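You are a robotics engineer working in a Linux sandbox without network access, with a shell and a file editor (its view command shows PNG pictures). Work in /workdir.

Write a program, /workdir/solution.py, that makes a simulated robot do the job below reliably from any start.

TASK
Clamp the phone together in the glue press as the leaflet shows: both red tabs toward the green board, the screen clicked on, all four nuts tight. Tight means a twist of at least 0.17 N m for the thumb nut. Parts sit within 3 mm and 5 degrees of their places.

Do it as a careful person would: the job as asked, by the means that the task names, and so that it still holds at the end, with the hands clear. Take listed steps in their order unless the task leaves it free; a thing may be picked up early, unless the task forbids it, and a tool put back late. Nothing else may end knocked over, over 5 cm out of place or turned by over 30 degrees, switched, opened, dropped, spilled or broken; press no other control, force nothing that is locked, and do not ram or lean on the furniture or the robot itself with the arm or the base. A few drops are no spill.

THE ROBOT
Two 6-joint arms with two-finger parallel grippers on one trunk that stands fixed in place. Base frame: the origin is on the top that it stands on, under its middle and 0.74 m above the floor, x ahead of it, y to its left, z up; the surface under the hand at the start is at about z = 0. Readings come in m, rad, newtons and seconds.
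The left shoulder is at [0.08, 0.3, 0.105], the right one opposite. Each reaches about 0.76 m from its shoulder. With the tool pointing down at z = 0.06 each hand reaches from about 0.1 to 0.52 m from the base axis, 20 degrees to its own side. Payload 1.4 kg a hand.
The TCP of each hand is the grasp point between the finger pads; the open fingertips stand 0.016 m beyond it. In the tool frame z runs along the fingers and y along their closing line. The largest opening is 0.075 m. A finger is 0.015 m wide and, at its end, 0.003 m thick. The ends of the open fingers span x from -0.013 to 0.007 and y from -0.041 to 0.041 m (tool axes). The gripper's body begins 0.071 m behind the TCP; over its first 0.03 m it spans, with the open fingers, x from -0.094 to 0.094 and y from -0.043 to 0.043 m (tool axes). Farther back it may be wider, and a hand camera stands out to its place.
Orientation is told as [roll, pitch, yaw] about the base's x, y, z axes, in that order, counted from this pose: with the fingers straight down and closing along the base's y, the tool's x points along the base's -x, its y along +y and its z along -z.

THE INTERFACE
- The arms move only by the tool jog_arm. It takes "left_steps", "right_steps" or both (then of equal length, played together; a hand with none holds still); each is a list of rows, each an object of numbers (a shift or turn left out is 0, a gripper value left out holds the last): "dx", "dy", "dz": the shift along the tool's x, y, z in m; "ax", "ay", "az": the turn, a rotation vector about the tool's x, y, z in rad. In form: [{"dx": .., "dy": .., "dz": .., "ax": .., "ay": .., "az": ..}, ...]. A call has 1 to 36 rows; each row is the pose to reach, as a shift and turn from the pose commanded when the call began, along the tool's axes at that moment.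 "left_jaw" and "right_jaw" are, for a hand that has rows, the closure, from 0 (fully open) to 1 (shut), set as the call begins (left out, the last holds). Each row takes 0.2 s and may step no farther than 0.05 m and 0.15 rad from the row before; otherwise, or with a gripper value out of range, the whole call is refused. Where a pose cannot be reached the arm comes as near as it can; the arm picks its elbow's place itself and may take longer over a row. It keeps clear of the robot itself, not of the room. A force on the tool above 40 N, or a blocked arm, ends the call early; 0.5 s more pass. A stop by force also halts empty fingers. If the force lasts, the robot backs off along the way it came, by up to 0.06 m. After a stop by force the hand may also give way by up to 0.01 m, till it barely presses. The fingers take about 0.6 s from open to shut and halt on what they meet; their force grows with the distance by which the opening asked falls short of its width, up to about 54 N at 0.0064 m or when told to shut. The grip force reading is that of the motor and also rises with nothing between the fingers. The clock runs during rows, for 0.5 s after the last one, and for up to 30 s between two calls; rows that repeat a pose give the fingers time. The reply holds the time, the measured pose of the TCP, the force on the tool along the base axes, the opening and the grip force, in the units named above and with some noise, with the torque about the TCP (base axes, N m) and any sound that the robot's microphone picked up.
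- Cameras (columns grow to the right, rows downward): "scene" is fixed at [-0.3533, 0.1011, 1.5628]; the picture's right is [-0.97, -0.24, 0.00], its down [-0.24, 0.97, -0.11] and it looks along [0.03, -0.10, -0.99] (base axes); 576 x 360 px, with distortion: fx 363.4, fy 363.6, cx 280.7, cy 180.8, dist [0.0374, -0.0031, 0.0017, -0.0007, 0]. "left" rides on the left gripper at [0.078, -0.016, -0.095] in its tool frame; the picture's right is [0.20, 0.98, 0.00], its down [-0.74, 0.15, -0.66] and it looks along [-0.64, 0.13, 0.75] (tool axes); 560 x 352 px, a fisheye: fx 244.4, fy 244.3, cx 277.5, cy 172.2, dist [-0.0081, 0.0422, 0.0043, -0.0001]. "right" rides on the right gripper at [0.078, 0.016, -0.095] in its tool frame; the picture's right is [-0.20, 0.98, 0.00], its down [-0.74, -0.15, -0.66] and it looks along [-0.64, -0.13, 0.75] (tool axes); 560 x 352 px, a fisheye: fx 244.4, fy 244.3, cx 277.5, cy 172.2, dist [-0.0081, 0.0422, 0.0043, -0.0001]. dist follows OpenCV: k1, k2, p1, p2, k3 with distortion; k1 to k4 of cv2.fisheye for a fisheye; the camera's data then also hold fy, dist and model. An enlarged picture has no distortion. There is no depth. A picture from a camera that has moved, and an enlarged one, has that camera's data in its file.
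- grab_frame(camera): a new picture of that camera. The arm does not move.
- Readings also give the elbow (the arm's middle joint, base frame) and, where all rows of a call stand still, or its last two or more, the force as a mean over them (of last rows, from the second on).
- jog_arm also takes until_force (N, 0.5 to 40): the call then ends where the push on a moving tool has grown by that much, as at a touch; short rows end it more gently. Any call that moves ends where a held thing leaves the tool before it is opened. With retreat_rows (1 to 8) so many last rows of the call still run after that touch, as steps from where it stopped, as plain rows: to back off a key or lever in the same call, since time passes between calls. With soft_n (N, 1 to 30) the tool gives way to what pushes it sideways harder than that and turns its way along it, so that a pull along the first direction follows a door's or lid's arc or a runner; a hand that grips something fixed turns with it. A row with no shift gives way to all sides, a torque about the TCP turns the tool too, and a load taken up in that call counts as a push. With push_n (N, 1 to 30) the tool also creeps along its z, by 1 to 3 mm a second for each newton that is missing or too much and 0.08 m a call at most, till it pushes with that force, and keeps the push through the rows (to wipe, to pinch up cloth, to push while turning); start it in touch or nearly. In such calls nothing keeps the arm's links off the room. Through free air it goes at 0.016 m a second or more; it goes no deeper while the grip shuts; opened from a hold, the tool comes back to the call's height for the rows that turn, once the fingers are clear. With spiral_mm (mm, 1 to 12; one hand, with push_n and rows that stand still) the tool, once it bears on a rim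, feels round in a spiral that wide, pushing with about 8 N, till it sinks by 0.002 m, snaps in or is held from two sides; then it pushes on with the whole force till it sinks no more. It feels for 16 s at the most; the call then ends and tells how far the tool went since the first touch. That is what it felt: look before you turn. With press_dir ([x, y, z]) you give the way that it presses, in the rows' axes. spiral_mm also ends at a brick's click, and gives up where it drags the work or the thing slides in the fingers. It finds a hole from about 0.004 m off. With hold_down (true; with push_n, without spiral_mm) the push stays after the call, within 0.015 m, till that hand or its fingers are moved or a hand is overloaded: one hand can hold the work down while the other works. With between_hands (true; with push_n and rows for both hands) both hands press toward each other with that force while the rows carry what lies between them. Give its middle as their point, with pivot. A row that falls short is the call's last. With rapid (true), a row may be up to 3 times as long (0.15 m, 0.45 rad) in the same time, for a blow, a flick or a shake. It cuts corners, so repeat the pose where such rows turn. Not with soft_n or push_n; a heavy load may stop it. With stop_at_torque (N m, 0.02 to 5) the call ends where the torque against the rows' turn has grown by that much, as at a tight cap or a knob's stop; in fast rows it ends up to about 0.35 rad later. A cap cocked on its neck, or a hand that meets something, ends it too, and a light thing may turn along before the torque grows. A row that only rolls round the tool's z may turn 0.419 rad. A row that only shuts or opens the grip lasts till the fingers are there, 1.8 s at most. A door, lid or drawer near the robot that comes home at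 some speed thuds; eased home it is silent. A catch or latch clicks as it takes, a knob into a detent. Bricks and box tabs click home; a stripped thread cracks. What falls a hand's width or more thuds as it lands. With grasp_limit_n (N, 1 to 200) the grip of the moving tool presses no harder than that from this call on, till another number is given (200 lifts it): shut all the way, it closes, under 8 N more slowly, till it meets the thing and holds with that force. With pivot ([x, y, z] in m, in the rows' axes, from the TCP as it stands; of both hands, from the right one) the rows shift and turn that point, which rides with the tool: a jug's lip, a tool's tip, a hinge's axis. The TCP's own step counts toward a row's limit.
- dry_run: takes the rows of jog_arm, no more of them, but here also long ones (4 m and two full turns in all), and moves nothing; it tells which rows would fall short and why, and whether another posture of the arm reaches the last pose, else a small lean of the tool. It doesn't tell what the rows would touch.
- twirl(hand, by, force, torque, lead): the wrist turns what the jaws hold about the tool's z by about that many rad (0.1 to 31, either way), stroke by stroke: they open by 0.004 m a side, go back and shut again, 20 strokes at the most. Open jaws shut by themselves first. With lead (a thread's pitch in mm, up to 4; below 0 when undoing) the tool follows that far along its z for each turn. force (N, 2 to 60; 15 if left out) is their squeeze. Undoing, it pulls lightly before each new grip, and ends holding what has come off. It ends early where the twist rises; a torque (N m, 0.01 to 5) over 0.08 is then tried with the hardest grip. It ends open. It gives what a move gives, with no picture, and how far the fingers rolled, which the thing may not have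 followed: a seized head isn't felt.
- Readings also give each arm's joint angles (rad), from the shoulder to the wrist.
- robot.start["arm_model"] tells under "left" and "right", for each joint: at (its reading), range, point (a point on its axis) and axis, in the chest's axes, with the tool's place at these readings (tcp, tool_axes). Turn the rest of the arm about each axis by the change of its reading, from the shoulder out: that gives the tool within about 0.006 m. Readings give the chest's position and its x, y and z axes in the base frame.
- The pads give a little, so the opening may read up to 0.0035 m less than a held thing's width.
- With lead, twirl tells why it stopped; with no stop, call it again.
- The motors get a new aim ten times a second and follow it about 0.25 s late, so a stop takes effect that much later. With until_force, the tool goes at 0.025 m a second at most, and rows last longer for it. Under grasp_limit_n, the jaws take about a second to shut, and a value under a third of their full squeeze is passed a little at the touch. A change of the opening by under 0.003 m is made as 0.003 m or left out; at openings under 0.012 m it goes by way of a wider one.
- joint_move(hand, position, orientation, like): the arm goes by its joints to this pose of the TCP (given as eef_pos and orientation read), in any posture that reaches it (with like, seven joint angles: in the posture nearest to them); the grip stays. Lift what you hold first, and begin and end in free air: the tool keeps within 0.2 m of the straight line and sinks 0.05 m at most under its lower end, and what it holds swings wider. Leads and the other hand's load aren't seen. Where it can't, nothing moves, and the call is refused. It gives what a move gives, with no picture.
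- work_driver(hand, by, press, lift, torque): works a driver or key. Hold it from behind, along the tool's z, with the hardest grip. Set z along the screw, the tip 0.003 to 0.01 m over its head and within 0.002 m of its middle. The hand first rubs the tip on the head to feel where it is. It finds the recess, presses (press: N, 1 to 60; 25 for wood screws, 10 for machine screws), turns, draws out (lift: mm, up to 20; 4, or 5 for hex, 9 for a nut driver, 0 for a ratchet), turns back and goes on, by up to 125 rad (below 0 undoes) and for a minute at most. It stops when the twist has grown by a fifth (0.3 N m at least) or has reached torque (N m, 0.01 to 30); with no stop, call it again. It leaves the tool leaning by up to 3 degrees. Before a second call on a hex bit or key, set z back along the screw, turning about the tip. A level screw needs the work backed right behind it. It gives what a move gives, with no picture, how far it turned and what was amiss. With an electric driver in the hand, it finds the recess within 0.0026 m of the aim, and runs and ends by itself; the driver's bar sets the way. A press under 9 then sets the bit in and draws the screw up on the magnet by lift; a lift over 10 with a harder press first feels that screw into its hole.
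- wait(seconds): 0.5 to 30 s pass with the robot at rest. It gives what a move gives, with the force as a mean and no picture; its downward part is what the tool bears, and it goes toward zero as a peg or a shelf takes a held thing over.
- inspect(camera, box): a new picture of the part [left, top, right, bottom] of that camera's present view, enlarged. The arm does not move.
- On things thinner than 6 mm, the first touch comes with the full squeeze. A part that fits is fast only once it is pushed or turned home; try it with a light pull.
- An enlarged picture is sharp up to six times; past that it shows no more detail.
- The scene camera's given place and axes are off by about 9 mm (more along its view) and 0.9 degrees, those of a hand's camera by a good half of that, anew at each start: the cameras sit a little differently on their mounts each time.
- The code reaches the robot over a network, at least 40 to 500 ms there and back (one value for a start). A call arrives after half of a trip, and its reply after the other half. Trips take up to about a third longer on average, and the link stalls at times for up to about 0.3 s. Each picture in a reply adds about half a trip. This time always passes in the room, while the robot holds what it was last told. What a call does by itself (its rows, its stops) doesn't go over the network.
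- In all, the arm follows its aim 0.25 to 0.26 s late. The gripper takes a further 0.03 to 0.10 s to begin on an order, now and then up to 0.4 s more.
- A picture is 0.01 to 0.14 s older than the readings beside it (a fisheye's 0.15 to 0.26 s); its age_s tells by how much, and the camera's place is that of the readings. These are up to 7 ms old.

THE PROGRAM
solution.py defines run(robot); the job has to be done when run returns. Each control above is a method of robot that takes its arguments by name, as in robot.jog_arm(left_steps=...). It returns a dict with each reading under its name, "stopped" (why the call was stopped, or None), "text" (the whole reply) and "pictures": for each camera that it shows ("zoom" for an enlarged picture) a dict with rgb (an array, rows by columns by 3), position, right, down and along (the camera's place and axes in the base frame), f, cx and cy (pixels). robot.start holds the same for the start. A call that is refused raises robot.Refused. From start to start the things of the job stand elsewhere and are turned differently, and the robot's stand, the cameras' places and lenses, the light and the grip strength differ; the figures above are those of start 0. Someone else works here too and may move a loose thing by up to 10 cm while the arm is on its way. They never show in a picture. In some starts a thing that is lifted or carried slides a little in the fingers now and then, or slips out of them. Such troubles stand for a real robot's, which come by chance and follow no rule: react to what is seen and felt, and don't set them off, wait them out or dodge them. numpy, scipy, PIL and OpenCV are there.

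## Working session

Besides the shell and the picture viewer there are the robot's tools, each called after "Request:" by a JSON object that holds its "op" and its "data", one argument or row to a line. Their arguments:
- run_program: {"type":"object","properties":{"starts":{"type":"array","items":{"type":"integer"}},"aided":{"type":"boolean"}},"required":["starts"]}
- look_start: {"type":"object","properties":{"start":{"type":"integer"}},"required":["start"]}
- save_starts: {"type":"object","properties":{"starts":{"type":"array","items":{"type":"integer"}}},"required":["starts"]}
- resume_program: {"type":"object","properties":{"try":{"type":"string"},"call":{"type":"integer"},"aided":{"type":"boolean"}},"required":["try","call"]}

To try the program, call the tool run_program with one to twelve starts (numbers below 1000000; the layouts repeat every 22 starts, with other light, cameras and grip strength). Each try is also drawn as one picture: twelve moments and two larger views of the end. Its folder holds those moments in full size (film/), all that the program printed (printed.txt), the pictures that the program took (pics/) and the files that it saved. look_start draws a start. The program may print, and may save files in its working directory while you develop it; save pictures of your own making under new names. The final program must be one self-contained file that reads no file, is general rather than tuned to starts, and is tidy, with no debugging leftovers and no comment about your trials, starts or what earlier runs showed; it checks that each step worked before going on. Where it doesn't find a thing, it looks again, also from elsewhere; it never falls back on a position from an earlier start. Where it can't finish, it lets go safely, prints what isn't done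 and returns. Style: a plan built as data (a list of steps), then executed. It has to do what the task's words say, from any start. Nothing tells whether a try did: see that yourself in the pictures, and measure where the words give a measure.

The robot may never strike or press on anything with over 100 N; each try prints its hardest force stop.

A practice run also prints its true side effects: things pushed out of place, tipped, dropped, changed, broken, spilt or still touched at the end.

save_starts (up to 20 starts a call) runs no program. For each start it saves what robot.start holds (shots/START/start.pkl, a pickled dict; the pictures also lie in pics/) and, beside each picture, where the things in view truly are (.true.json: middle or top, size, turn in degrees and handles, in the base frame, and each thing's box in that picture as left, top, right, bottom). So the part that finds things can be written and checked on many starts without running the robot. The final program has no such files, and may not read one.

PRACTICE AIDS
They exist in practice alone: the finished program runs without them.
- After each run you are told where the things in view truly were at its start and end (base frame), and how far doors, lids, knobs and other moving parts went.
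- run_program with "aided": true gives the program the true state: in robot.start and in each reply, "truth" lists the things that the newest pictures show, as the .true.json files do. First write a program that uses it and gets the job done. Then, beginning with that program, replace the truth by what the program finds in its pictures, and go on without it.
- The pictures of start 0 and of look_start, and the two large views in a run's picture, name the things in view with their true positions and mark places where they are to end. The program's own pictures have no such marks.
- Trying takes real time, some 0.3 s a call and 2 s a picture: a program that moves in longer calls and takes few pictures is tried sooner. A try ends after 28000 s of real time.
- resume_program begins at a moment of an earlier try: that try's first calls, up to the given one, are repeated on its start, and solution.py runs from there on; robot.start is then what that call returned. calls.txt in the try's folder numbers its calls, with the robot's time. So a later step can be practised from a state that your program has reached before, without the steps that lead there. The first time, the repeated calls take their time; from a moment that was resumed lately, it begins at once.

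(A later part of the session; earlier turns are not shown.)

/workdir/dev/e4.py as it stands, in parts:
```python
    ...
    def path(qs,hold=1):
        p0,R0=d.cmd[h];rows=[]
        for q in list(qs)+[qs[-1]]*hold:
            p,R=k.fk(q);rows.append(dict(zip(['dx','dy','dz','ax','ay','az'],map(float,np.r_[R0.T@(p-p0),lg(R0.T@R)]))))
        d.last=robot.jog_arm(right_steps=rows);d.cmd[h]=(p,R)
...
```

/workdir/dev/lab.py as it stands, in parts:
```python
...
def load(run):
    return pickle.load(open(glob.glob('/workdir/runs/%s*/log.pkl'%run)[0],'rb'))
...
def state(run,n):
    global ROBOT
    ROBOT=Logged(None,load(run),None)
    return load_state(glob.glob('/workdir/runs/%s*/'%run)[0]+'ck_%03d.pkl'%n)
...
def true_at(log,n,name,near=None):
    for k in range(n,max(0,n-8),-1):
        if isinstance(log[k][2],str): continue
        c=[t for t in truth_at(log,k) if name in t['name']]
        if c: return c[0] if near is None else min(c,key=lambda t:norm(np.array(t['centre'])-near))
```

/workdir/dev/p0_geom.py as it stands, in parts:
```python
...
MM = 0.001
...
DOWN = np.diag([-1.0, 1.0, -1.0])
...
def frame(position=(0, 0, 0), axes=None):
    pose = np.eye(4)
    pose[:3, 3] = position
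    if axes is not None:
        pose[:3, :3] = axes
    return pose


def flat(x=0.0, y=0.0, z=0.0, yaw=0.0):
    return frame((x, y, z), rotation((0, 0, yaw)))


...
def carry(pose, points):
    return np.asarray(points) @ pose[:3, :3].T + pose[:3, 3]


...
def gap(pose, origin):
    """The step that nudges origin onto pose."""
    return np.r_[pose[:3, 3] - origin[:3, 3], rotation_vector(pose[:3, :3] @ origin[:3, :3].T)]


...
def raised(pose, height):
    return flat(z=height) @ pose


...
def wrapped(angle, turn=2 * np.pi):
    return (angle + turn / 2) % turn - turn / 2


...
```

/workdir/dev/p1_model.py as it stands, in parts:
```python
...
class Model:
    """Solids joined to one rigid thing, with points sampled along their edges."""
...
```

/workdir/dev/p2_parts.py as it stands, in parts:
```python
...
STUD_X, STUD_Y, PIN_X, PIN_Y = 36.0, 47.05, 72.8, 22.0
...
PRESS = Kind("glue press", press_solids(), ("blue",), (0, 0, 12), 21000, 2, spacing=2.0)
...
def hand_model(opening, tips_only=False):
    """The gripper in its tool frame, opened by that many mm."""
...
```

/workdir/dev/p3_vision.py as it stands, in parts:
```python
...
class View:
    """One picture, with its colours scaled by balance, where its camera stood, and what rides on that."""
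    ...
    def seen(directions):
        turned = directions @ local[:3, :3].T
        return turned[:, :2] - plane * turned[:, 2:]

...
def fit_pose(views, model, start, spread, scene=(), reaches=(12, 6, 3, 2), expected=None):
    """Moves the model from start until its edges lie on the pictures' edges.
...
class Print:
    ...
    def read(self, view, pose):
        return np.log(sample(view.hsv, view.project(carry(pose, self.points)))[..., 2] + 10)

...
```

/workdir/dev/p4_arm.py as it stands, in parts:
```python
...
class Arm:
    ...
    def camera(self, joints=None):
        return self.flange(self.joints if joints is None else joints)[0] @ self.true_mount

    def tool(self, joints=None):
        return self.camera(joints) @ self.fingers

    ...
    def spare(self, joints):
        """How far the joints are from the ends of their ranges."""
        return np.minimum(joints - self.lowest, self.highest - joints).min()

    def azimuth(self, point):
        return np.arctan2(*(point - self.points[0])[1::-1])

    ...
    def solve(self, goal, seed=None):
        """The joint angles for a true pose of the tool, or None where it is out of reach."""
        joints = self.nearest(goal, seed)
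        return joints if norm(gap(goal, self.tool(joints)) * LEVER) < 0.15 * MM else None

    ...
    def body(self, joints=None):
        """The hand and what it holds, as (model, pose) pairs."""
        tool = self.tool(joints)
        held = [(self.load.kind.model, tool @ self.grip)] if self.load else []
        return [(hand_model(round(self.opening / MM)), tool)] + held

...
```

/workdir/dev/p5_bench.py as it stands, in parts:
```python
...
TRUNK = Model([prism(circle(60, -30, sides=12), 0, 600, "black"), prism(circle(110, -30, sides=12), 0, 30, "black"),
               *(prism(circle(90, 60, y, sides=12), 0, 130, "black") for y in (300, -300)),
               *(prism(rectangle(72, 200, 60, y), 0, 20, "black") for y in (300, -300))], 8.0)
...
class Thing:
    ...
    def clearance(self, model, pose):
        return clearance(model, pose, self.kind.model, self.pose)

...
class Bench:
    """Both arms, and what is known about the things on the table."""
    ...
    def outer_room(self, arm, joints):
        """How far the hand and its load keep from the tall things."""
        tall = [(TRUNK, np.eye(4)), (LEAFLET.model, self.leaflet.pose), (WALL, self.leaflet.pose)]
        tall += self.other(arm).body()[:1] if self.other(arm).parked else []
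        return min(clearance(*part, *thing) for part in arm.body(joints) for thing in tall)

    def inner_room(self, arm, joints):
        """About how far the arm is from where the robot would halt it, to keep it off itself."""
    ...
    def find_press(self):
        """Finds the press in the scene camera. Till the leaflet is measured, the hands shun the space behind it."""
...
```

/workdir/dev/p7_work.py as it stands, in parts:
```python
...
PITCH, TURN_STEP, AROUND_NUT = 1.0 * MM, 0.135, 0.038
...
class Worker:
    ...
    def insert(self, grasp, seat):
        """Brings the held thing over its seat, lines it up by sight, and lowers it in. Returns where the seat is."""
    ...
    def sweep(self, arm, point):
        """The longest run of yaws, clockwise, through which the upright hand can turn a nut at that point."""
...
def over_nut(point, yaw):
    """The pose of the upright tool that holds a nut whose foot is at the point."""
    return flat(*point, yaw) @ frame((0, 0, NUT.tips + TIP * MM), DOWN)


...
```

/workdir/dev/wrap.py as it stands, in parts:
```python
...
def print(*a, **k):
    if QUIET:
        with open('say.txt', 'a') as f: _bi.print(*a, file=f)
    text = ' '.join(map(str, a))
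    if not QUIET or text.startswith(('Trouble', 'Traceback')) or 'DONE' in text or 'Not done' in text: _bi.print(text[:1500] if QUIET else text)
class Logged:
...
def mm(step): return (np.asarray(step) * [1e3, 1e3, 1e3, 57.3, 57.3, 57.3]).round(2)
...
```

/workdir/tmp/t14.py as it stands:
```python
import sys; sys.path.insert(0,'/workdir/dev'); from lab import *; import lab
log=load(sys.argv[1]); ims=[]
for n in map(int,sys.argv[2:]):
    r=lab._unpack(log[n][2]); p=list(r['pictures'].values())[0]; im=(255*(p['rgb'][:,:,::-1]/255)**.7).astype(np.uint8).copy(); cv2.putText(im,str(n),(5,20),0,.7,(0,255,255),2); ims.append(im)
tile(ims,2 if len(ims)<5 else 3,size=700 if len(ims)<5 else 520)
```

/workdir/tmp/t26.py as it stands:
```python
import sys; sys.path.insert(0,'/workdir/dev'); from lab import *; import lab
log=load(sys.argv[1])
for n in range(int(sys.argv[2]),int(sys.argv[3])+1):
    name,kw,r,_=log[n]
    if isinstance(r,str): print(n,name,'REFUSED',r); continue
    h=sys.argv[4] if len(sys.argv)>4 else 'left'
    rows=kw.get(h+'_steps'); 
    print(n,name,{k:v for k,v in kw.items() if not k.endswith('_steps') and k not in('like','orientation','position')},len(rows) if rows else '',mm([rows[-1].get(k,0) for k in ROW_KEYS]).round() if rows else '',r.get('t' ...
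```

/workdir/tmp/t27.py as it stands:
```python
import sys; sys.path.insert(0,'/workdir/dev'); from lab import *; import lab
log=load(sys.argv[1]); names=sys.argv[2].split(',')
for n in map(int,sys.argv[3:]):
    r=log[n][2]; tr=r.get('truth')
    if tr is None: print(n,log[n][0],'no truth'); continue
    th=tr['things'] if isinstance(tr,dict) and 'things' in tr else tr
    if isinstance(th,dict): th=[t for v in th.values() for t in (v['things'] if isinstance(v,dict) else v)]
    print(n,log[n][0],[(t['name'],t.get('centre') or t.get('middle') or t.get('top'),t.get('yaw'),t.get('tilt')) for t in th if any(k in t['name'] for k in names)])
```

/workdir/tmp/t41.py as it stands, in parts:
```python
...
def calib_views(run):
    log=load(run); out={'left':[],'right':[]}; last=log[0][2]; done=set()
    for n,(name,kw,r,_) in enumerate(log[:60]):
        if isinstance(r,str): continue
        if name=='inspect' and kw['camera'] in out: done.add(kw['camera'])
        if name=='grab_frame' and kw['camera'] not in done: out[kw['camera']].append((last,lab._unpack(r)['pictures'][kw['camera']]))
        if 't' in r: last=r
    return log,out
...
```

View /workdir/tmp/a.png

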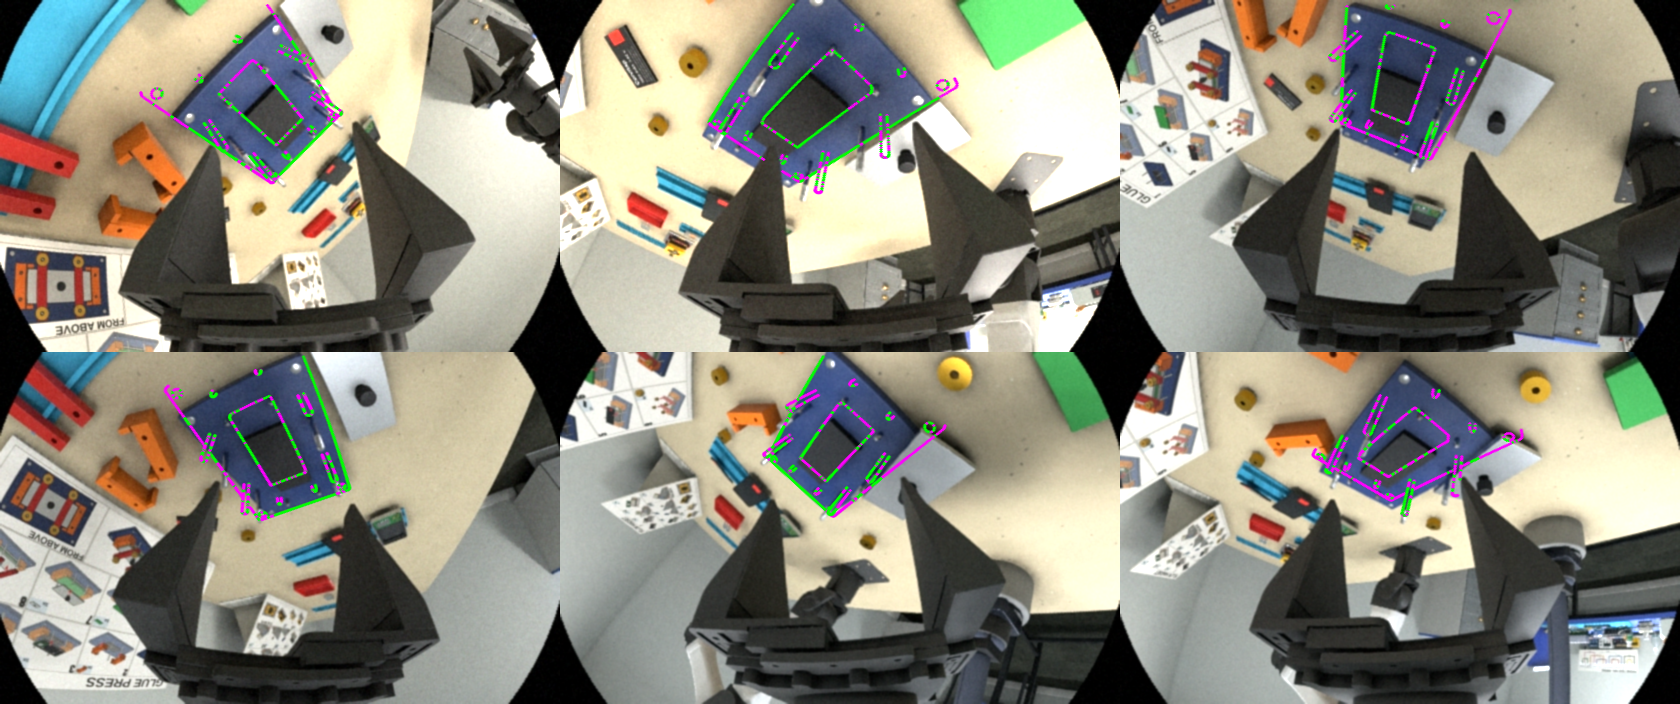

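```bash
cd /workdir; cat > tmp/t43.py <<'E'
from t41 import *
for run in sys.argv[1:]:
    log,vs=calib_views(run); R=Logged(None,log,None); b=Bench(R); b.find_press()
    for arm in b.arms:
        res=[];t0=time.time()
        for reply,pic in vs[arm.hand][:7]:
            arm.read(reply); view=View(pic,arm.camera(),arm.balance,[(hand_model(round(arm.opening/MM)),arm.fingers)])
            for k,(x,y) in enumerate(sorted(itertools.product((0,1,-1,2,-2),repeat=2),key=norm)):
                f=fit_pose([view],PRESS.model,flat(.025*x,.025*y)@b.press.pose,[0.02]*3+[0.06]*3,(),(30,20,14,9,5,3,2))
                if f.support>.78: break
            res.append('%d:%d'%(k,100*f.support))
        print(run,arm.hand,*res,'%.1f'%(time.time()-t0))
E
cd tmp; python t43.py 022_start7 022_start3 022_start13 022_start15 022_start6 022_start19 022_start9 022_start4 020_start2 020_start8
```

```text
022_start7 left 0:88 0:95 0:93 3:93 0:90 0:91 0:94 1.2
022_start7 right 0:90 3:93 0:94 1:90 3:92 0:88 0:94 1.5
022_start3 left 0:88 0:92 0:92 0:88 0:87 0:89 0:85 0.8
022_start3 right 1:89 1:84 4:89 0:88 0:86 0:88 1:91 1.6
022_start13 left 0:92 1:83 1:91 1:92 1:84 0:83 0:86 1.2
022_start13 right 1:81 1:82 0:91 1:91 0:89 0:82 1:87 1.2
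022_start15 left 0:87 0:90 1:91 0:91 3:88 0:92 0:89 1.7
022_start15 right 0:89 1:89 1:91 1:89 0:89 1:91 5:89 1.9
022_start6 left 0:90 0:93 0:89 0:93 0:93 0:92 0:89 0.8
022_start6 right 0:90 0:91 0:93 0:92 0:96 0:88 0:87 0.8
022_start19 left 0:91 0:91 0:91 0:92 0:92 0:94 0:87 0.7
022_start19 right 0:92 0:89 0:92 0:91 0:91 0:92 0:91 1.0
022_start9 left 4:95 0:92 4:92 4:92 0:97 2:95 4:92 3.1
022_start9 right 4:89 4:89 0:92 0:93 0:91 2:91 4:89 3.4
022_start4 left 0:92 0:95 0:96 0:92 0:92 0:91 0:91 1.1
022_start4 right 0:90 0:91 1:89 0:91 0:90 0:92 0:89 1.0
020_start2 left 1:89 0:86 0:89 0:92 0:91 0:83 1:92 1.5
020_start2 right 1:88 9:89 9:92 1:90 1:93 0:93 1:91 4.0
020_start8 left 0:89 0:91 0:93 0:95 0:91 0:92 0:92 1.1
020_start8 right 0:95 1:89 0:91 0:92 0:91 0:94 0:89 0.9
```

```bash
cd /workdir; ls runs/022_start19/ck_*; cat > tmp/t44.py <<'E'
import sys; sys.path.insert(0,'/workdir/dev'); from lab import *; import lab
import glob
n=int(sorted(glob.glob('/workdir/runs/022_start19/ck_*'))[-1][-7:-4])
w,plan=state('022_start19',n); b=w.bench
print(plan[0][0], mm(gap(b.press.pose,np.eye(4))))
for x,y in ((1, 1), (-1, -1), (1, -1), (-1, 1)):
    p=carry(b.press.pose,np.array([x*STUD_X,y*STUD_Y,58.2])*MM); print(p)
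    for arm in b.arms:
        s=''
        for yaw in arm.azimuth(p)+np.arange(3.1,-3.1,-TURN_STEP):
            q=arm.solve(over_nut(p,yaw))
            s+= '.' if q is None else 'r' if arm.solve(raised(over_nut(p,yaw),.025),q) is None else 's' if arm.spare(q)<=.04 else 'o' if b.outer_room(arm,q)<=.01 else (str(int(max(0,-b.inner_room(arm,q)/.005+2))%10) if b.inner_room(arm,q)<=.01 else '#')
        print('  ',arm.hand.ljust(5),s,len(w.sweep(arm,p)))
print(b.arms[0].lowest,b.arms[0].highest)
E
python tmp/t44.py
```

```text
runs/022_start19/ck_032.pkl
runs/022_start19/ck_055.pkl
runs/022_start19/ck_099.pkl
runs/022_start19/ck_123.pkl
runs/022_start19/ck_161.pkl
runs/022_start19/ck_181.pkl
runs/022_start19/ck_188.pkl
runs/022_start19/ck_212.pkl
runs/022_start19/ck_234.pkl
runs/022_start19/ck_258.pkl
runs/022_start19/ck_282.pkl
runs/022_start19/ck_347.pkl
screw nut 2 on [286.87 207.32   0.     0.     0.   -90.34]
[0.3337 0.1711 0.0582]
   left  ........################################...... 32
   right .............................................. 0
[0.24   0.2436 0.0582]
   left  .......110############0000############01s..... 12
   right .............................................. 0
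[0.2396 0.1716 0.0582]
   left  ........################################s..... 32
   right .............................................. 0
[0.3341 0.2431 0.0582]
   left  .......s###############################s...... 32
   right .............................................. 0
[-2.5431 -1.4959  0.6    -1.4959  0.0749 -2.0195] [2.9794 2.0195 3.0143 1.4959 3.0667 2.0195]
```

```bash
cd /workdir; f() { sed 's/ t=[0-9]* r=[0-9]*//' | tr -s ' ' | cut -c1-170; }; grep -B6 -A1 "^Trouble: the fingers did not get down beside the" runs/022_start15/say.txt | f; for s in 4 9 13; do echo "== $s"; grep -B5 -A9 "is not in the fingers" runs/022_start$s/say.txt | grep -v "press [01]\." | f; done
```

```text
[#120] plan left phone body direct cost 2.54 hold [ -4.94 0. 17.96 0. -18. 0. ] open 0.0726
[#123] things GONE []
[#126] close 0.97 531 [ 1.69 1.65 0.77 -0.86 1.44 0.1 ] at [ 120.68 30.17 1. -1.11 -0.72 -134.72] f 553
#128 jog_arm stopped in row 5 (left hand): the force on the tool changed by as much as was asked (hand on the robot's body) 
[#128] STOP [4.5, 1.2, 6.4] [-0.36, 1.12, -0.04] 0.0747
[#129] down [12.28 -1.51 -9.33 0.11 -4.65 0.48] [2.9, 0.0, 5.1]
Trouble: the fingers did not get down beside the phone body.
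[#129] TROUBLE
--
[#211] plan right pad direct cost 1.46 hold [-2.5 0. 18.09 0. -9. 0. ] open 0.0709
[#215] things 
 clamp bar [ 402. -150. 7. 1. -0. 86.] merit 71 NEW 
 clamp bar [ 453. -155. 7. 2. 1. 86.] merit 60 NEW GONE ['clamp bar', 'clamp bar']
[#218] close 1.0 246 [-0.33 -0.93 0.08 -0.17 0.1 -0.27] at [ 234.78 -137.38 11.23 -0.33 0.6 84.54] f 565
[#221] down [ 5.88 1.75 2.47 0.5 -0.53 -0.51] [-2.0, -0.1, -1.3]
Trouble: the fingers did not get down beside the pad.
[#221] TROUBLE
== 4
[#83] close 0.95 520 [ 0.61 1.82 0.98 -1.03 0.52 -0.26] at [248.46 320.42 11.66 0.04 0.13 -86.39] f 560
[#86] down [ 0.89 0.14 -1.17 0.04 -0.27 -0. ] [1.5, 0.2, -0.6]
[#87] grip 0.0578 21.3 [0.68 0. 1.26 0. 0.12 0. ]
#89 jog_arm stopped in row 4 (left hand): the held thing left the tool 
[#89] STOP [1.4, 0.2, -0.1] [0.0, -0.01, -0.01] 0.0224
Trouble: the phone body is not in the fingers.
[#90] TROUBLE
[#93] things 
 phone body [252. 319. 10. 2. 0. -90.] merit 172 NEW GONE []
[#93] plan left phone body direct cost 0.39 hold [-2.5 0. 17.79 0. -9. 0. ] open 0.0726
[#95] things GONE []
[#97] close 0.97 528 [-0.24 1.85 1.12 -1.3 0.91 0.1 ] at [252.04 321.57 11.61 -0.08 0.01 -89.5 ] f 554
[#100] down [-0.08 0.46 -0.24 -0.07 0.35 0.09] [-0.7, 0.6, 0.5]
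[#101] grip 0.0578 21.6 [ 0.77 0. 0.25 0. -0.02 0. ]
--
[#127] print 0.93 1.0 [-0.32 0.2 0.21 0.24 -0.11 0.4 ]
[#127] load 0 1.0 40 [ 0.35 -0.15 -0.05 0.11 0.19 -0.78]
[#127] off [ 1.84 -0.02 1.42 -0.18 0.1 -1.3 ]
#130 jog_arm stopped in row 11 (left hand): the held thing left the tool 
[#130] STOP [1.1, -0.9, 0.6] [0.0, 0.01, 0.0] 0.0161
Trouble: the battery is not in the fingers.
[#131] TROUBLE
[#135] things 
 battery [266. 122. 22. 3. -5. -79.] merit 13 NEW GONE []
[#135] plan left battery direct cost 2.83 hold [-13. 0. 16.8 0. 0. 0. ] open 0.0501
[#137] things GONE []
[#139] print 0.95 1.0 [ 0.31 -0.22 -1.04 -0.78 -1.46 -0.27]
[#139] close 1.0 40 [ 2.61 0.32 -0.62 0.65 5.38 -9.26] at [269.62 123.65 23.07 0.59 -2.17 -88.87] f 861
[#141] down [-0.08 -0.96 0.36 -0.16 -0.19 0.18] [-0.3, 0.8, 1.4]
[#142] grip 0.0353 20.3 [-0.95 0. -0.94 0. -0.31 0. ]
== 9
[#352] close 0.93 100 [ 0.42 0.76 0.28 -0.43 -0.87 0.01] at [432.97 141.4 -0.76 -0.28 0.31 0. ] f 926
[#354] down [ 0.44 0.27 0.55 0.21 -0.11 -0.08] [-0.6, 0.0, 1.0]
[#355] grip 0.0229 26.8 [ 0.55 0. -1.72 0. 0.38 0. ]
#357 jog_arm stopped in row 5 (left hand): the held thing left the tool 
[#357] STOP [-0.5, 1.0, -1.0] [-0.01, -0.01, -0.05] 0.0
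Trouble: the thumb nut is not in the fingers.
[#358] TROUBLE
[#361] things 
 thumb nut [437. 136. 1. -1. -1. -0.] merit 54 NEW GONE []
[#361] plan left thumb nut direct cost 0.00 hold [ 0. 0. 19.5 0. 0. -135.01] open 0.0376
[#363] things GONE []
[#365] close 0.9 97 [-1.02 -0.74 0.54 0.8 0.8 0.01] at [437.48 137.56 0.09 -0.11 0.05 0.01] f 933
[#367] down [-0.39 -0.06 0.55 0.41 -0.2 -0.07] [-0.2, 0.4, 2.0]
[#368] grip 0.0227 26.9 [ 0.73 0. -1.55 -0. 0.37 0. ]
== 13
[#508] settled [-0.69 -0.75 -1.36 -0. 0.21 0.03]
[#509] lowered 0.0 [-0.32 -0.2 0.48 0.18 0.02 -0.05] [0.8, 0.7, 3.5]
[#511] pull 3.83 [-1.64 -1.07 3.8 0.01 0.6 -0.27] [-0.8, 3.7, -15.1] [ -0.47 -0.65 -0.2 0.06 0.39 141.76]
#513 jog_arm stopped in row 4 (left hand): the held thing left the tool 
[#513] STOP [-2.8, 2.4, -1.1] [0.0, -0.02, -0.03] 0.0
Trouble: the thumb nut is not in the fingers.
[#514] TROUBLE
[#517] things 
 thumb nut [322. 97. 58. -0. -0. -0.] merit 50 NEW GONE []
[#520] nut 0.96 104 [-0.11 -0.33 -0.51 0.03 -0.01 -0. ] z 57.7
[#523] stroke 3.50, 25.3 left 0.0224 [-0.63 -0.74 -0.4 ] [-1.28 -1.26 -0.27] [1.4, -2.9, 0.9] [-0.04, -0.02, 0.05]
[#527] stroke 3.50, 21.8 left 0.0227 [0.57 1.27 0.75] [-0.91 -1.23 0.14] [0.4, -0.2, 1.4] [-0.17, -0.15, 0.03]
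[#531] stroke 3.50, 18.3 left 0.023 [1.04 1.99 0.74] [-2.03 -2.17 0.19] [-0.1, -2.0, 0.6] [-0.2, -0.16, 0.07]
[#535] stroke 3.50, 14.8 left 0.0224 [0.25 0.32 0.05] [-1.17 -1.63 -0.2 ] [-0.5, -1.5, 0.1] [-0.13, -0.19, 0.05]
```

```bash
cd /workdir; f() { sed 's/ t=[0-9]* r=[0-9]*//' | tr -s ' ' | cut -c1-170; }; sed -n '/lay the pad on/,/screw nut 1/p' runs/022_start13/say.txt | grep -v "press [01]\.\|GONE \[\]$\|merit" | f | head -60; grep -h "  pull" runs/022*/say.txt runs/020*/printed.txt | sed 's/.*pull//' | tr -d '[],' | awk '{printf "%s/%s ", $4, $10}'; echo;  python tmp/t27.py 022_start13 "press pad,pressure" 212 216 240 243 300 600 700 800 905 | cut -c1-200
```

```text
[#195] ===== lay the pad on the screen cpu 91
[#195] plan right pad direct cost 1.47 hold [-2.5 0. 18.09 0. -9. 0. ] open 0.0709
[#199] things 
[#201] close 1.0 246 [-0.83 -0.31 0.21 -0.02 0.12 -0.02] at [ 201.13 -207.19 13.11 0.12 0.54 87.67] f 556
[#203] down [-0.54 0.21 0.25 0.07 -0.11 -0.12] [-1.0, 0.2, 0.6]
[#204] grip 0.0556 9.2 [-0.7 0. -1.73 0. -0.26 0. ]
[#208] load 0 1.0 207 [-0.89 -0.3 0.93 -0.08 -0.9 0.08]
[#208] off [ 1.08 -2.16 0.68 -0.86 0.17 -0.27]
[#211] settled [ 0.68 0.66 1.64 0.34 -0.17 0.07]
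[#212] lowered 5.5 [-0.09 0.01 -0.1 0.04 -0.01 -0.03] [0.4, 0.5, 1.3]
[#213] lowered 0.5 [-0.35 -1.44 -0.79 -0.08 0.09 -0. ] [1.3, 3.1, 6.8]
[#219] seat pad 0.99 203 [ 0.1 -1.78 0.34 -0.14 -0.28 -0.14]
[#219] ===== lay the pressure plate on the pad cpu 98
[#219] plan right pressure plate direct cost 0.22 hold [ 0. 0. 27. 0. 0. -135.01] open 0.0317
[#223] close 0.9 234 [-2.52 0.6 2.01 0.29 0.02 0.35] at [193.96 3.73 10.06 -11.1 -9.19 102.07] f 554
[#226] down [0.97 0.48 0.69 0.02 0.08 0.02] [0.5, 1.9, 0.2]
[#227] grip 0.017 40.7 [-0.63 0. -0.41 0. 0.08 0. ]
[#231] load 0 0.99 201 [-1.76 -0.25 1.2 0.52 -0.12 0.5 ]
[#231] off [-6.46 2.04 2.92 1.23 0.48 0.75]
[#234] load 0 0.99 201 [-1.78 -0.27 1.24 0.51 -0.23 0.53]
[#234] off [-1.75 0.98 2.76 0.76 0.04 -0.14]
[#237] settled [ 0.48 0.49 0.64 -0.1 -0.11 -0.11]
[#238] lowered 0.5 [0.24 0.35 1.48 0.07 0.09 0.12] [-0.7, -0.3, 0.0]
[#244] seat pressure plate 0.97 258 [-1.56 1.49 -1.02 -0.61 -0.8 0.36]
[#244] ===== put clamp bar 1 over its studs cpu 104
[#244] plan right clamp bar direct cost 0.41 hold [ 0. 0. 17.2 0. 0. 0. ] open 0.0318
[#248] close 0.95 119 [-2.01 -0.76 1.4 -0.86 1.28 -0.02] at [ 419.28 -220.34 9.49 -0.05 0.23 87.73] f 561
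[#250] down [-0.49 0.08 1.55 -0.04 -0.18 0.13] [-0.3, -0.3, 1.7]
[#251] grip 0.017 51.3 [-0.43 0. -1.86 0. -0.02 0. ]
[#255] load 0 0.96 112 [ 1.17 -0.02 -1.06 0.01 0.7 0. ]
[#255] off [ 3.02 -2.33 0.24 -0.57 -0.84 -0.66]
[#258] settled [ 0.38 -0.65 0.16 -0.05 0.02 -0.11]
[#259] lowered 12.5 [-0.98 0.14 0.11 -0. -0.01 0.04] [-0.4, 0.1, 0.7]
[#260] lowered 1.0 [ 0.27 -0.49 0.56 -0.01 0.01 -0.16] [-0.2, 0.7, 2.7]
[#266] seat clamp bar 0.99 101 [-0.29 -0.38 -0.31 0.08 -0.2 0.25]
[#266] ===== put clamp bar 2 over its studs cpu 111
[#266] plan right clamp bar direct cost 2.03 hold [-15.85 0. 16.89 0. -38. 0. ] open 0.0318
[#270] close 0.99 139 [-0.52 -0.61 0.93 0.02 0.7 -0.18] at [ 369.99 -215.9 9.93 0.21 0.2 87.71] f 622
[#272] down [-0.03 -0.71 0.63 -0.06 -0.4 -0.1 ] [-0.3, -0.2, 1.3]
[#273] grip 0.017 51.1 [-0.18 0. -1.23 0. 0.04 0. ]
[#277] load 0 0.98 116 [ 0.45 -0.27 -0.09 -0.01 -0.01 -0.05]
[#277] off [ 3.92 -1.02 -2.21 -0.28 -0.86 -0.96]
[#280] settled [-0.16 0.55 1.31 -0.02 0.11 0.02]
[#281] lowered 12.5 [ 0.03 -0.14 0.26 -0.21 0.09 -0. ] [0.1, 2.4, 0.8]
[#283] lowered 1.0 [-0.11 0.05 0.83 -0.08 0.02 0.02] [1.3, 1.9, 0.5]
[#289] seat clamp bar 0.99 114 [-0.11 0.32 -0.07 -0.1 0.47 -0.22]
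[#289] ===== screw nut 1 on cpu 117
1.5/-16.2 2.26/-16.1 1.69/-15.4 3.8/-15.1 2.58/-17.0 3.51/-15.6 1.3/-16.1 2.71/-15.7 2.92/-12.7 3.5/-15.0 2.36/-16.8 1.09/-15.1 2.87/-17.5 2.22/-15.0 2.97/-16.3 1.21/-17.8 2.46/-17.4 1.04/-19.2 1.88/-20.2 2.26/-18.5 1.43/-18.1 1.77/-19.0 2.75/-19.7 1.46/-16.3 5.49/-2.7 1.68/-17.0 2.58/-18.2 1.3/-13.7 1.64/-18.2 1.31/-19.5 1.69/-18.6 2.11/-16.9 2.13/-16.8 2.88/-13.9 2.6/-17.1 2.59/-16.2 
212 jog_arm [('press pad', [0.266, 0.059, 0.039], -90.0, 1), ('pressure plate', [0.184, 0.002, 0.021], 102.0, 12)]
216 jog_arm [('press pad', [0.265, 0.058, 0.033], -90.0, 0), ('pressure plate', [0.184, 0.002, 0.021], 102.0, 12)]
240 jog_arm [('press pad', [0.265, 0.058, 0.033], -90.0, 0), ('pressure plate', [0.263, 0.062, 0.05], 90.0, 0)]
243 grab_frame [('press pad', [0.265, 0.058, 0.033], -90.0, 0), ('pressure plate', [0.263, 0.062, 0.05], 90.0, 0)]
300 grab_frame [('press pad', [0.265, 0.058, 0.033], -90.0, 0), ('pressure plate', [0.263, 0.063, 0.05], 90.0, 0)]
600 jog_arm [('press pad', [0.265, 0.058, 0.033], -90.0, 0), ('pressure plate', [0.263, 0.062, 0.05], 90.0, 0)]
700 jog_arm [('press pad', [0.265, 0.058, 0.032], -90.0, 0), ('pressure plate', [0.263, 0.062, 0.049], 90.0, 0)]
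800 jog_arm [('press pad', [0.265, 0.058, 0.032], -90.0, 0), ('pressure plate', [0.263, 0.062, 0.049], 90.0, 0)]
905 jog_arm [('press pad', [0.265, 0.058, 0.032], -90.0, 0), ('pressure plate', [0.263, 0.062, 0.049], 90.0, 0)]
```

```bash
cd /workdir; python tmp/t27.py 022_start13 "pressure" 231 234 235 236 237 238 239 240 | cut -c1-200; python tmp/t26.py 022_start13 234 241 right | cut -c1-220; cat > tmp/t45.py <<'E'
import sys; sys.path.insert(0,'/workdir/dev'); from lab import *; import lab, re
for d in sorted(glob.glob('/workdir/runs/%s_start*/'%sys.argv[1])):
    log=pickle.load(open(d+'log.pkl','rb')); txt=open(d+'say.txt').read(); out=[]
    for m in re.finditer(r'\[#(\d+) .*?\]   seat (pad|pressure plate|screen|phone body) \S+ \d+ \[(.*?)\]',txt):
        n=int(m[1]); t=true_at(log,n,{'pad':'press pad','phone body':'open phone'}.get(m[2],m[2])); v=np.array(m[3].split(),float)
        out.append('%s seen(%.1f %.1f) true(%d %d)'%(m[2][:5],v[0],v[1],round(t['centre'][0]*1e3-265),round(wrapped(t['centre'][1]*1e3-10,50))) if t else '?')
    print(d[-9:],*out[:6],sep=' | ')
E
python tmp/t45.py 022
```

```text
231 inspect [('pressure plate', [0.271, 0.058, 0.057], 89.0, 1)]
234 inspect [('pressure plate', [0.267, 0.059, 0.057], 90.0, 1)]
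235 jog_arm [('pressure plate', [0.264, 0.058, 0.054], 90.0, 0)]
236 jog_arm [('pressure plate', [0.263, 0.057, 0.056], 90.0, 0)]
237 jog_arm [('pressure plate', [0.263, 0.061, 0.057], 90.0, 1)]
238 jog_arm [('pressure plate', [0.263, 0.061, 0.053], 90.0, 1)]
239 jog_arm [('pressure plate', [0.263, 0.062, 0.05], 90.0, 0)]
240 jog_arm [('pressure plate', [0.263, 0.062, 0.05], 90.0, 0)]
234 inspect {'camera': 'right', 'box': [165, 93, 392, 109]}   None None None None None None
235 jog_arm {} 15 [-2. -0.  4.  0. -0.  0.] 528.6 [0.2633, 0.0587, 0.0711] [0.002, 0.009, -0.733] 0.017 [0.8, 1.8, -1.3] None
236 jog_arm {} 15 [ 1.  0. -1. -0.  0. -0.] 532.2 [0.2612, 0.0585, 0.0731] [0.005, 0.01, -0.731] 0.017 [1.8, 1.9, -0.4] None
237 jog_arm {} 15 [ 0.  1. -0. -0.  0.  0.] 535.9 [0.2633, 0.0619, 0.0739] [0.009, 0.01, -0.735] 0.017 [-0.3, -1.1, -0.3] None
238 jog_arm {'until_force': 14.0} 5 [ 1.  0.  5. -0.  1. -0.] 537.5 [0.2632, 0.0617, 0.0697] [0.009, 0.016, -0.729] 0.017 [-0.7, -0.3, 0.0] None
239 jog_arm {'right_jaw': 0.6839999999999999} 2 [0. 0. 0. 0. 0. 0.] 538.7 [0.2627, 0.0619, 0.0691] [0.011, 0.017, -0.728] 0.024 [0.7, 0.9, -0.2] None
240 jog_arm {} 7 [ -1.  -1. -25.   0.  -0.   0.] 540.7 [0.2632, 0.0625, 0.0906] [0.009, 0.016, -0.728] 0.024 [0.0, -0.4, -1.3] None
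241 jog_arm {} 4 [  0.   1. -12.   0.  -0.   0.] 542.1 [0.2636, 0.0636, 0.1046] [0.013, 0.016, -0.726] 0.024 [-1.4, -3.3, -0.9] None
_start13/ phone seen(-0.8 0.6) true(-1 0) scree seen(0.8 -0.7) true(0 1) pad seen(0.1 -1.8) true(0 -2) press seen(-1.6 1.5) true(-2 2) press seen(-2.6 2.9) true(-2 2) press seen(-1.8 1.9) true(-2 2)
_start15/ phone seen(-0.7 -0.4) true(-1 0) scree seen(0.8 0.0) true(0 0) pad seen(0.6 0.7) true(1 -1) press seen(0.4 -0.9) true(0 -1) press seen(-0.1 -0.5) true(1 -1)
_start19/ phone seen(-1.1 -0.1) true(-1 0) scree seen(0.8 0.5) true(0 0) pad seen(-0.7 1.4) true(-1 1) press seen(0.0 -0.6) true(0 -1)
2_start3/ phone seen(-0.7 0.8) true(-1 1) scree seen(0.9 -0.3) true(0 1) pad seen(-0.8 1.6) true(-1 1) press seen(-1.0 -0.1) true(-1 0) press seen(-0.7 0.8) true(0 0)
2_start4/ phone seen(0.7 1.1) true(1 1) scree seen(0.3 -0.9) true(1 1) pad seen(-0.1 -1.1) true(0 1) press seen(-0.2 -0.4) true(0 0)
2_start6/ phone seen(-0.2 -0.1) true(0 0)
2_start7/ phone seen(0.6 0.3) true(72 14) scree seen(-0.8 0.1) true(71 13) pad seen(-2.0 -1.0) true(69 12) press seen(-2.2 -0.1) true(69 13)
2_start9/ phone seen(-0.1 0.6) true(0 0) scree seen(0.7 0.1) true(1 1) pad seen(-0.2 0.2) true(0 0) press seen(1.1 -0.2) true(1 0) press seen(1.0 -1.2) true(1 -1)
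```

```bash
cd /workdir; f() { sed 's/ t=[0-9]* r=[0-9]*//' | tr -s ' ' | cut -c1-170; }; sed -n '/lay the phone body/,/lay the battery/p' runs/022_start15/say.txt | grep -v "press [01]\.\|GONE \[\]$\|merit" | f | head -24;  python tmp/t27.py 022_start15 "open phone" 126 | cut -c1-200; python - <<'E'
import sys; sys.path.insert(0,'/workdir/dev'); from lab import *; import lab, glob
cks=sorted(int(c[-7:-4]) for c in glob.glob('/workdir/runs/022_start15/ck_*')); print(cks[:6])
w,plan=state('022_start15',[c for c in cks if c>129][0]); b=w.bench; log=load('022_start15'); arm=b.arms[0]
print(mm(gap(b.press.pose,np.eye(4))), [mm(gap(a.base,np.eye(4))) for a in b.arms])
for n in (125,127,128):
    if 't' not in log[n][2]: continue
    arm.read(log[n][2]); print(n, mm(gap(arm.tool(),frame(axes=DOWN))), log[n][2]['left_eef_pos'], log[n][2]['left_orientation'], b.outer_room(arm,arm.joints), b.inner_room(arm,arm.joints), [clearance(Model([s]),arm.tool(),TRUNK,np.eye(4)).__round__(3) for s in arm.body()[0][0].solids[-4:]])
E
python tmp/t14.py 022_start15 123 126
```

```text
[#104] ===== lay the phone body between the stops cpu 81
[#104] plan left phone body relay to [ 120. 30. 0. 0. 0. -135.01] cost 0.48 hold [ -6. 0. 17.2 0. -0. 180.01] open 0.0726
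[#108] close 0.93 507 [-0.18 -0.13 0.15 0.32 0.34 -0.31] at [ 205.08 377.82 11.57 -0.2 1.32 -108.04] f 498
[#110] down [ 0.43 0.1 0.34 0.23 0.02 -0.02] [0.7, -1.0, 1.8]
[#111] grip 0.058 22.0 [-0.24 0. -0.7 0. -0.28 0. ]
[#119] barred right [118. 28. 18. 4. -9. 45.] 13
[#120] barred right [114. 24. 18. 4. -9. 45.] 11
[#120] plan left phone body direct cost 2.54 hold [ -4.94 0. 17.96 0. -18. 0. ] open 0.0726
[#126] close 0.97 531 [ 1.69 1.65 0.77 -0.86 1.44 0.1 ] at [ 120.68 30.17 1. -1.11 -0.72 -134.72] f 553
#128 jog_arm stopped in row 5 (left hand): the force on the tool changed by as much as was asked (hand on the robot's body) 
[#128] STOP [4.5, 1.2, 6.4] [-0.36, 1.12, -0.04] 0.0747
[#129] down [12.28 -1.51 -9.33 0.11 -4.65 0.48] [2.9, 0.0, 5.1]
Trouble: the fingers did not get down beside the phone body.
[#129] TROUBLE
[#134] things 
[#134] plan left phone body direct cost 2.34 hold [ -7.51 0. 17.67 0. -28. 0. ] open 0.0726
[#138] close 0.94 513 [ 1.3 2.08 1.12 -0.76 1.47 0.01] at [ 121.42 30.99 1.28 -1.37 -0.55 -134.56] f 649
[#140] down [ 0.26 -1.66 0.18 -0.35 0.01 0.08] [-0.4, 1.7, 5.0]
[#141] grip 0.0577 21.6 [-0.22 0. -0.32 0. 0.04 0. ]
[#145] load 0 0.94 484 [-0.56 0.13 0.37 0.09 -0.08 -0.01]
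[#145] off [-1.07 -1.25 0.62 -0.48 -0.02 0.18]
[#148] settled [-0.82 0.56 0.37 0.03 0.19 0.05]
[#149] lowered 14.0 [-0.69 0.01 -0.78 0.14 0.08 -0.08] [-0.3, 2.1, 1.4]
[#150] lowered 0.3 [-0.45 0.43 -0.51 0.14 0.21 0.01] [0.1, 0.5, 1.9]
126 inspect [('open phone body', [0.12, 0.033, 0.003], -134.0, 0)]
[33, 67, 104, 156, 180, 203]
[268.11 108.09   0.     0.     0.   -90.43] [array([-11.3 ,   2.11,  -0.92,   0.18,  -0.34,   0.02]), array([ 1.14,  0.4 ,  0.04, -0.05, -0.11, -0.3 ])]
125 [ 116.52   35.2    34.03  -11.12   -2.68 -134.7 ] [0.1273, 0.0469, 0.0354] [-0.08, -0.119, -2.381] 0.006563307982633165 0.02040467462239061 [np.float64(0.012), np.float64(0.08), np.float64(0.053), np.float64(0.031)]
127 [ 115.9    33.64   30.57  -14.45   -3.85 -134.02] [0.1263, 0.0453, 0.0315] [-0.082, -0.169, -2.368] 0.008676411429063682 0.022856861790675212 [np.float64(0.014), np.float64(0.08), np.float64(0.055), np.float64(0.035)]
128 [ 111.25   33.13   27.23  -16.82   -2.98 -134.24] [0.1216, 0.0447, 0.0283] [-0.106, -0.195, -2.372] 0.008339463839504895 0.021199502086497027 [np.float64(0.013), np.float64(0.076), np.float64(0.053), np.float64(0.035)]
```

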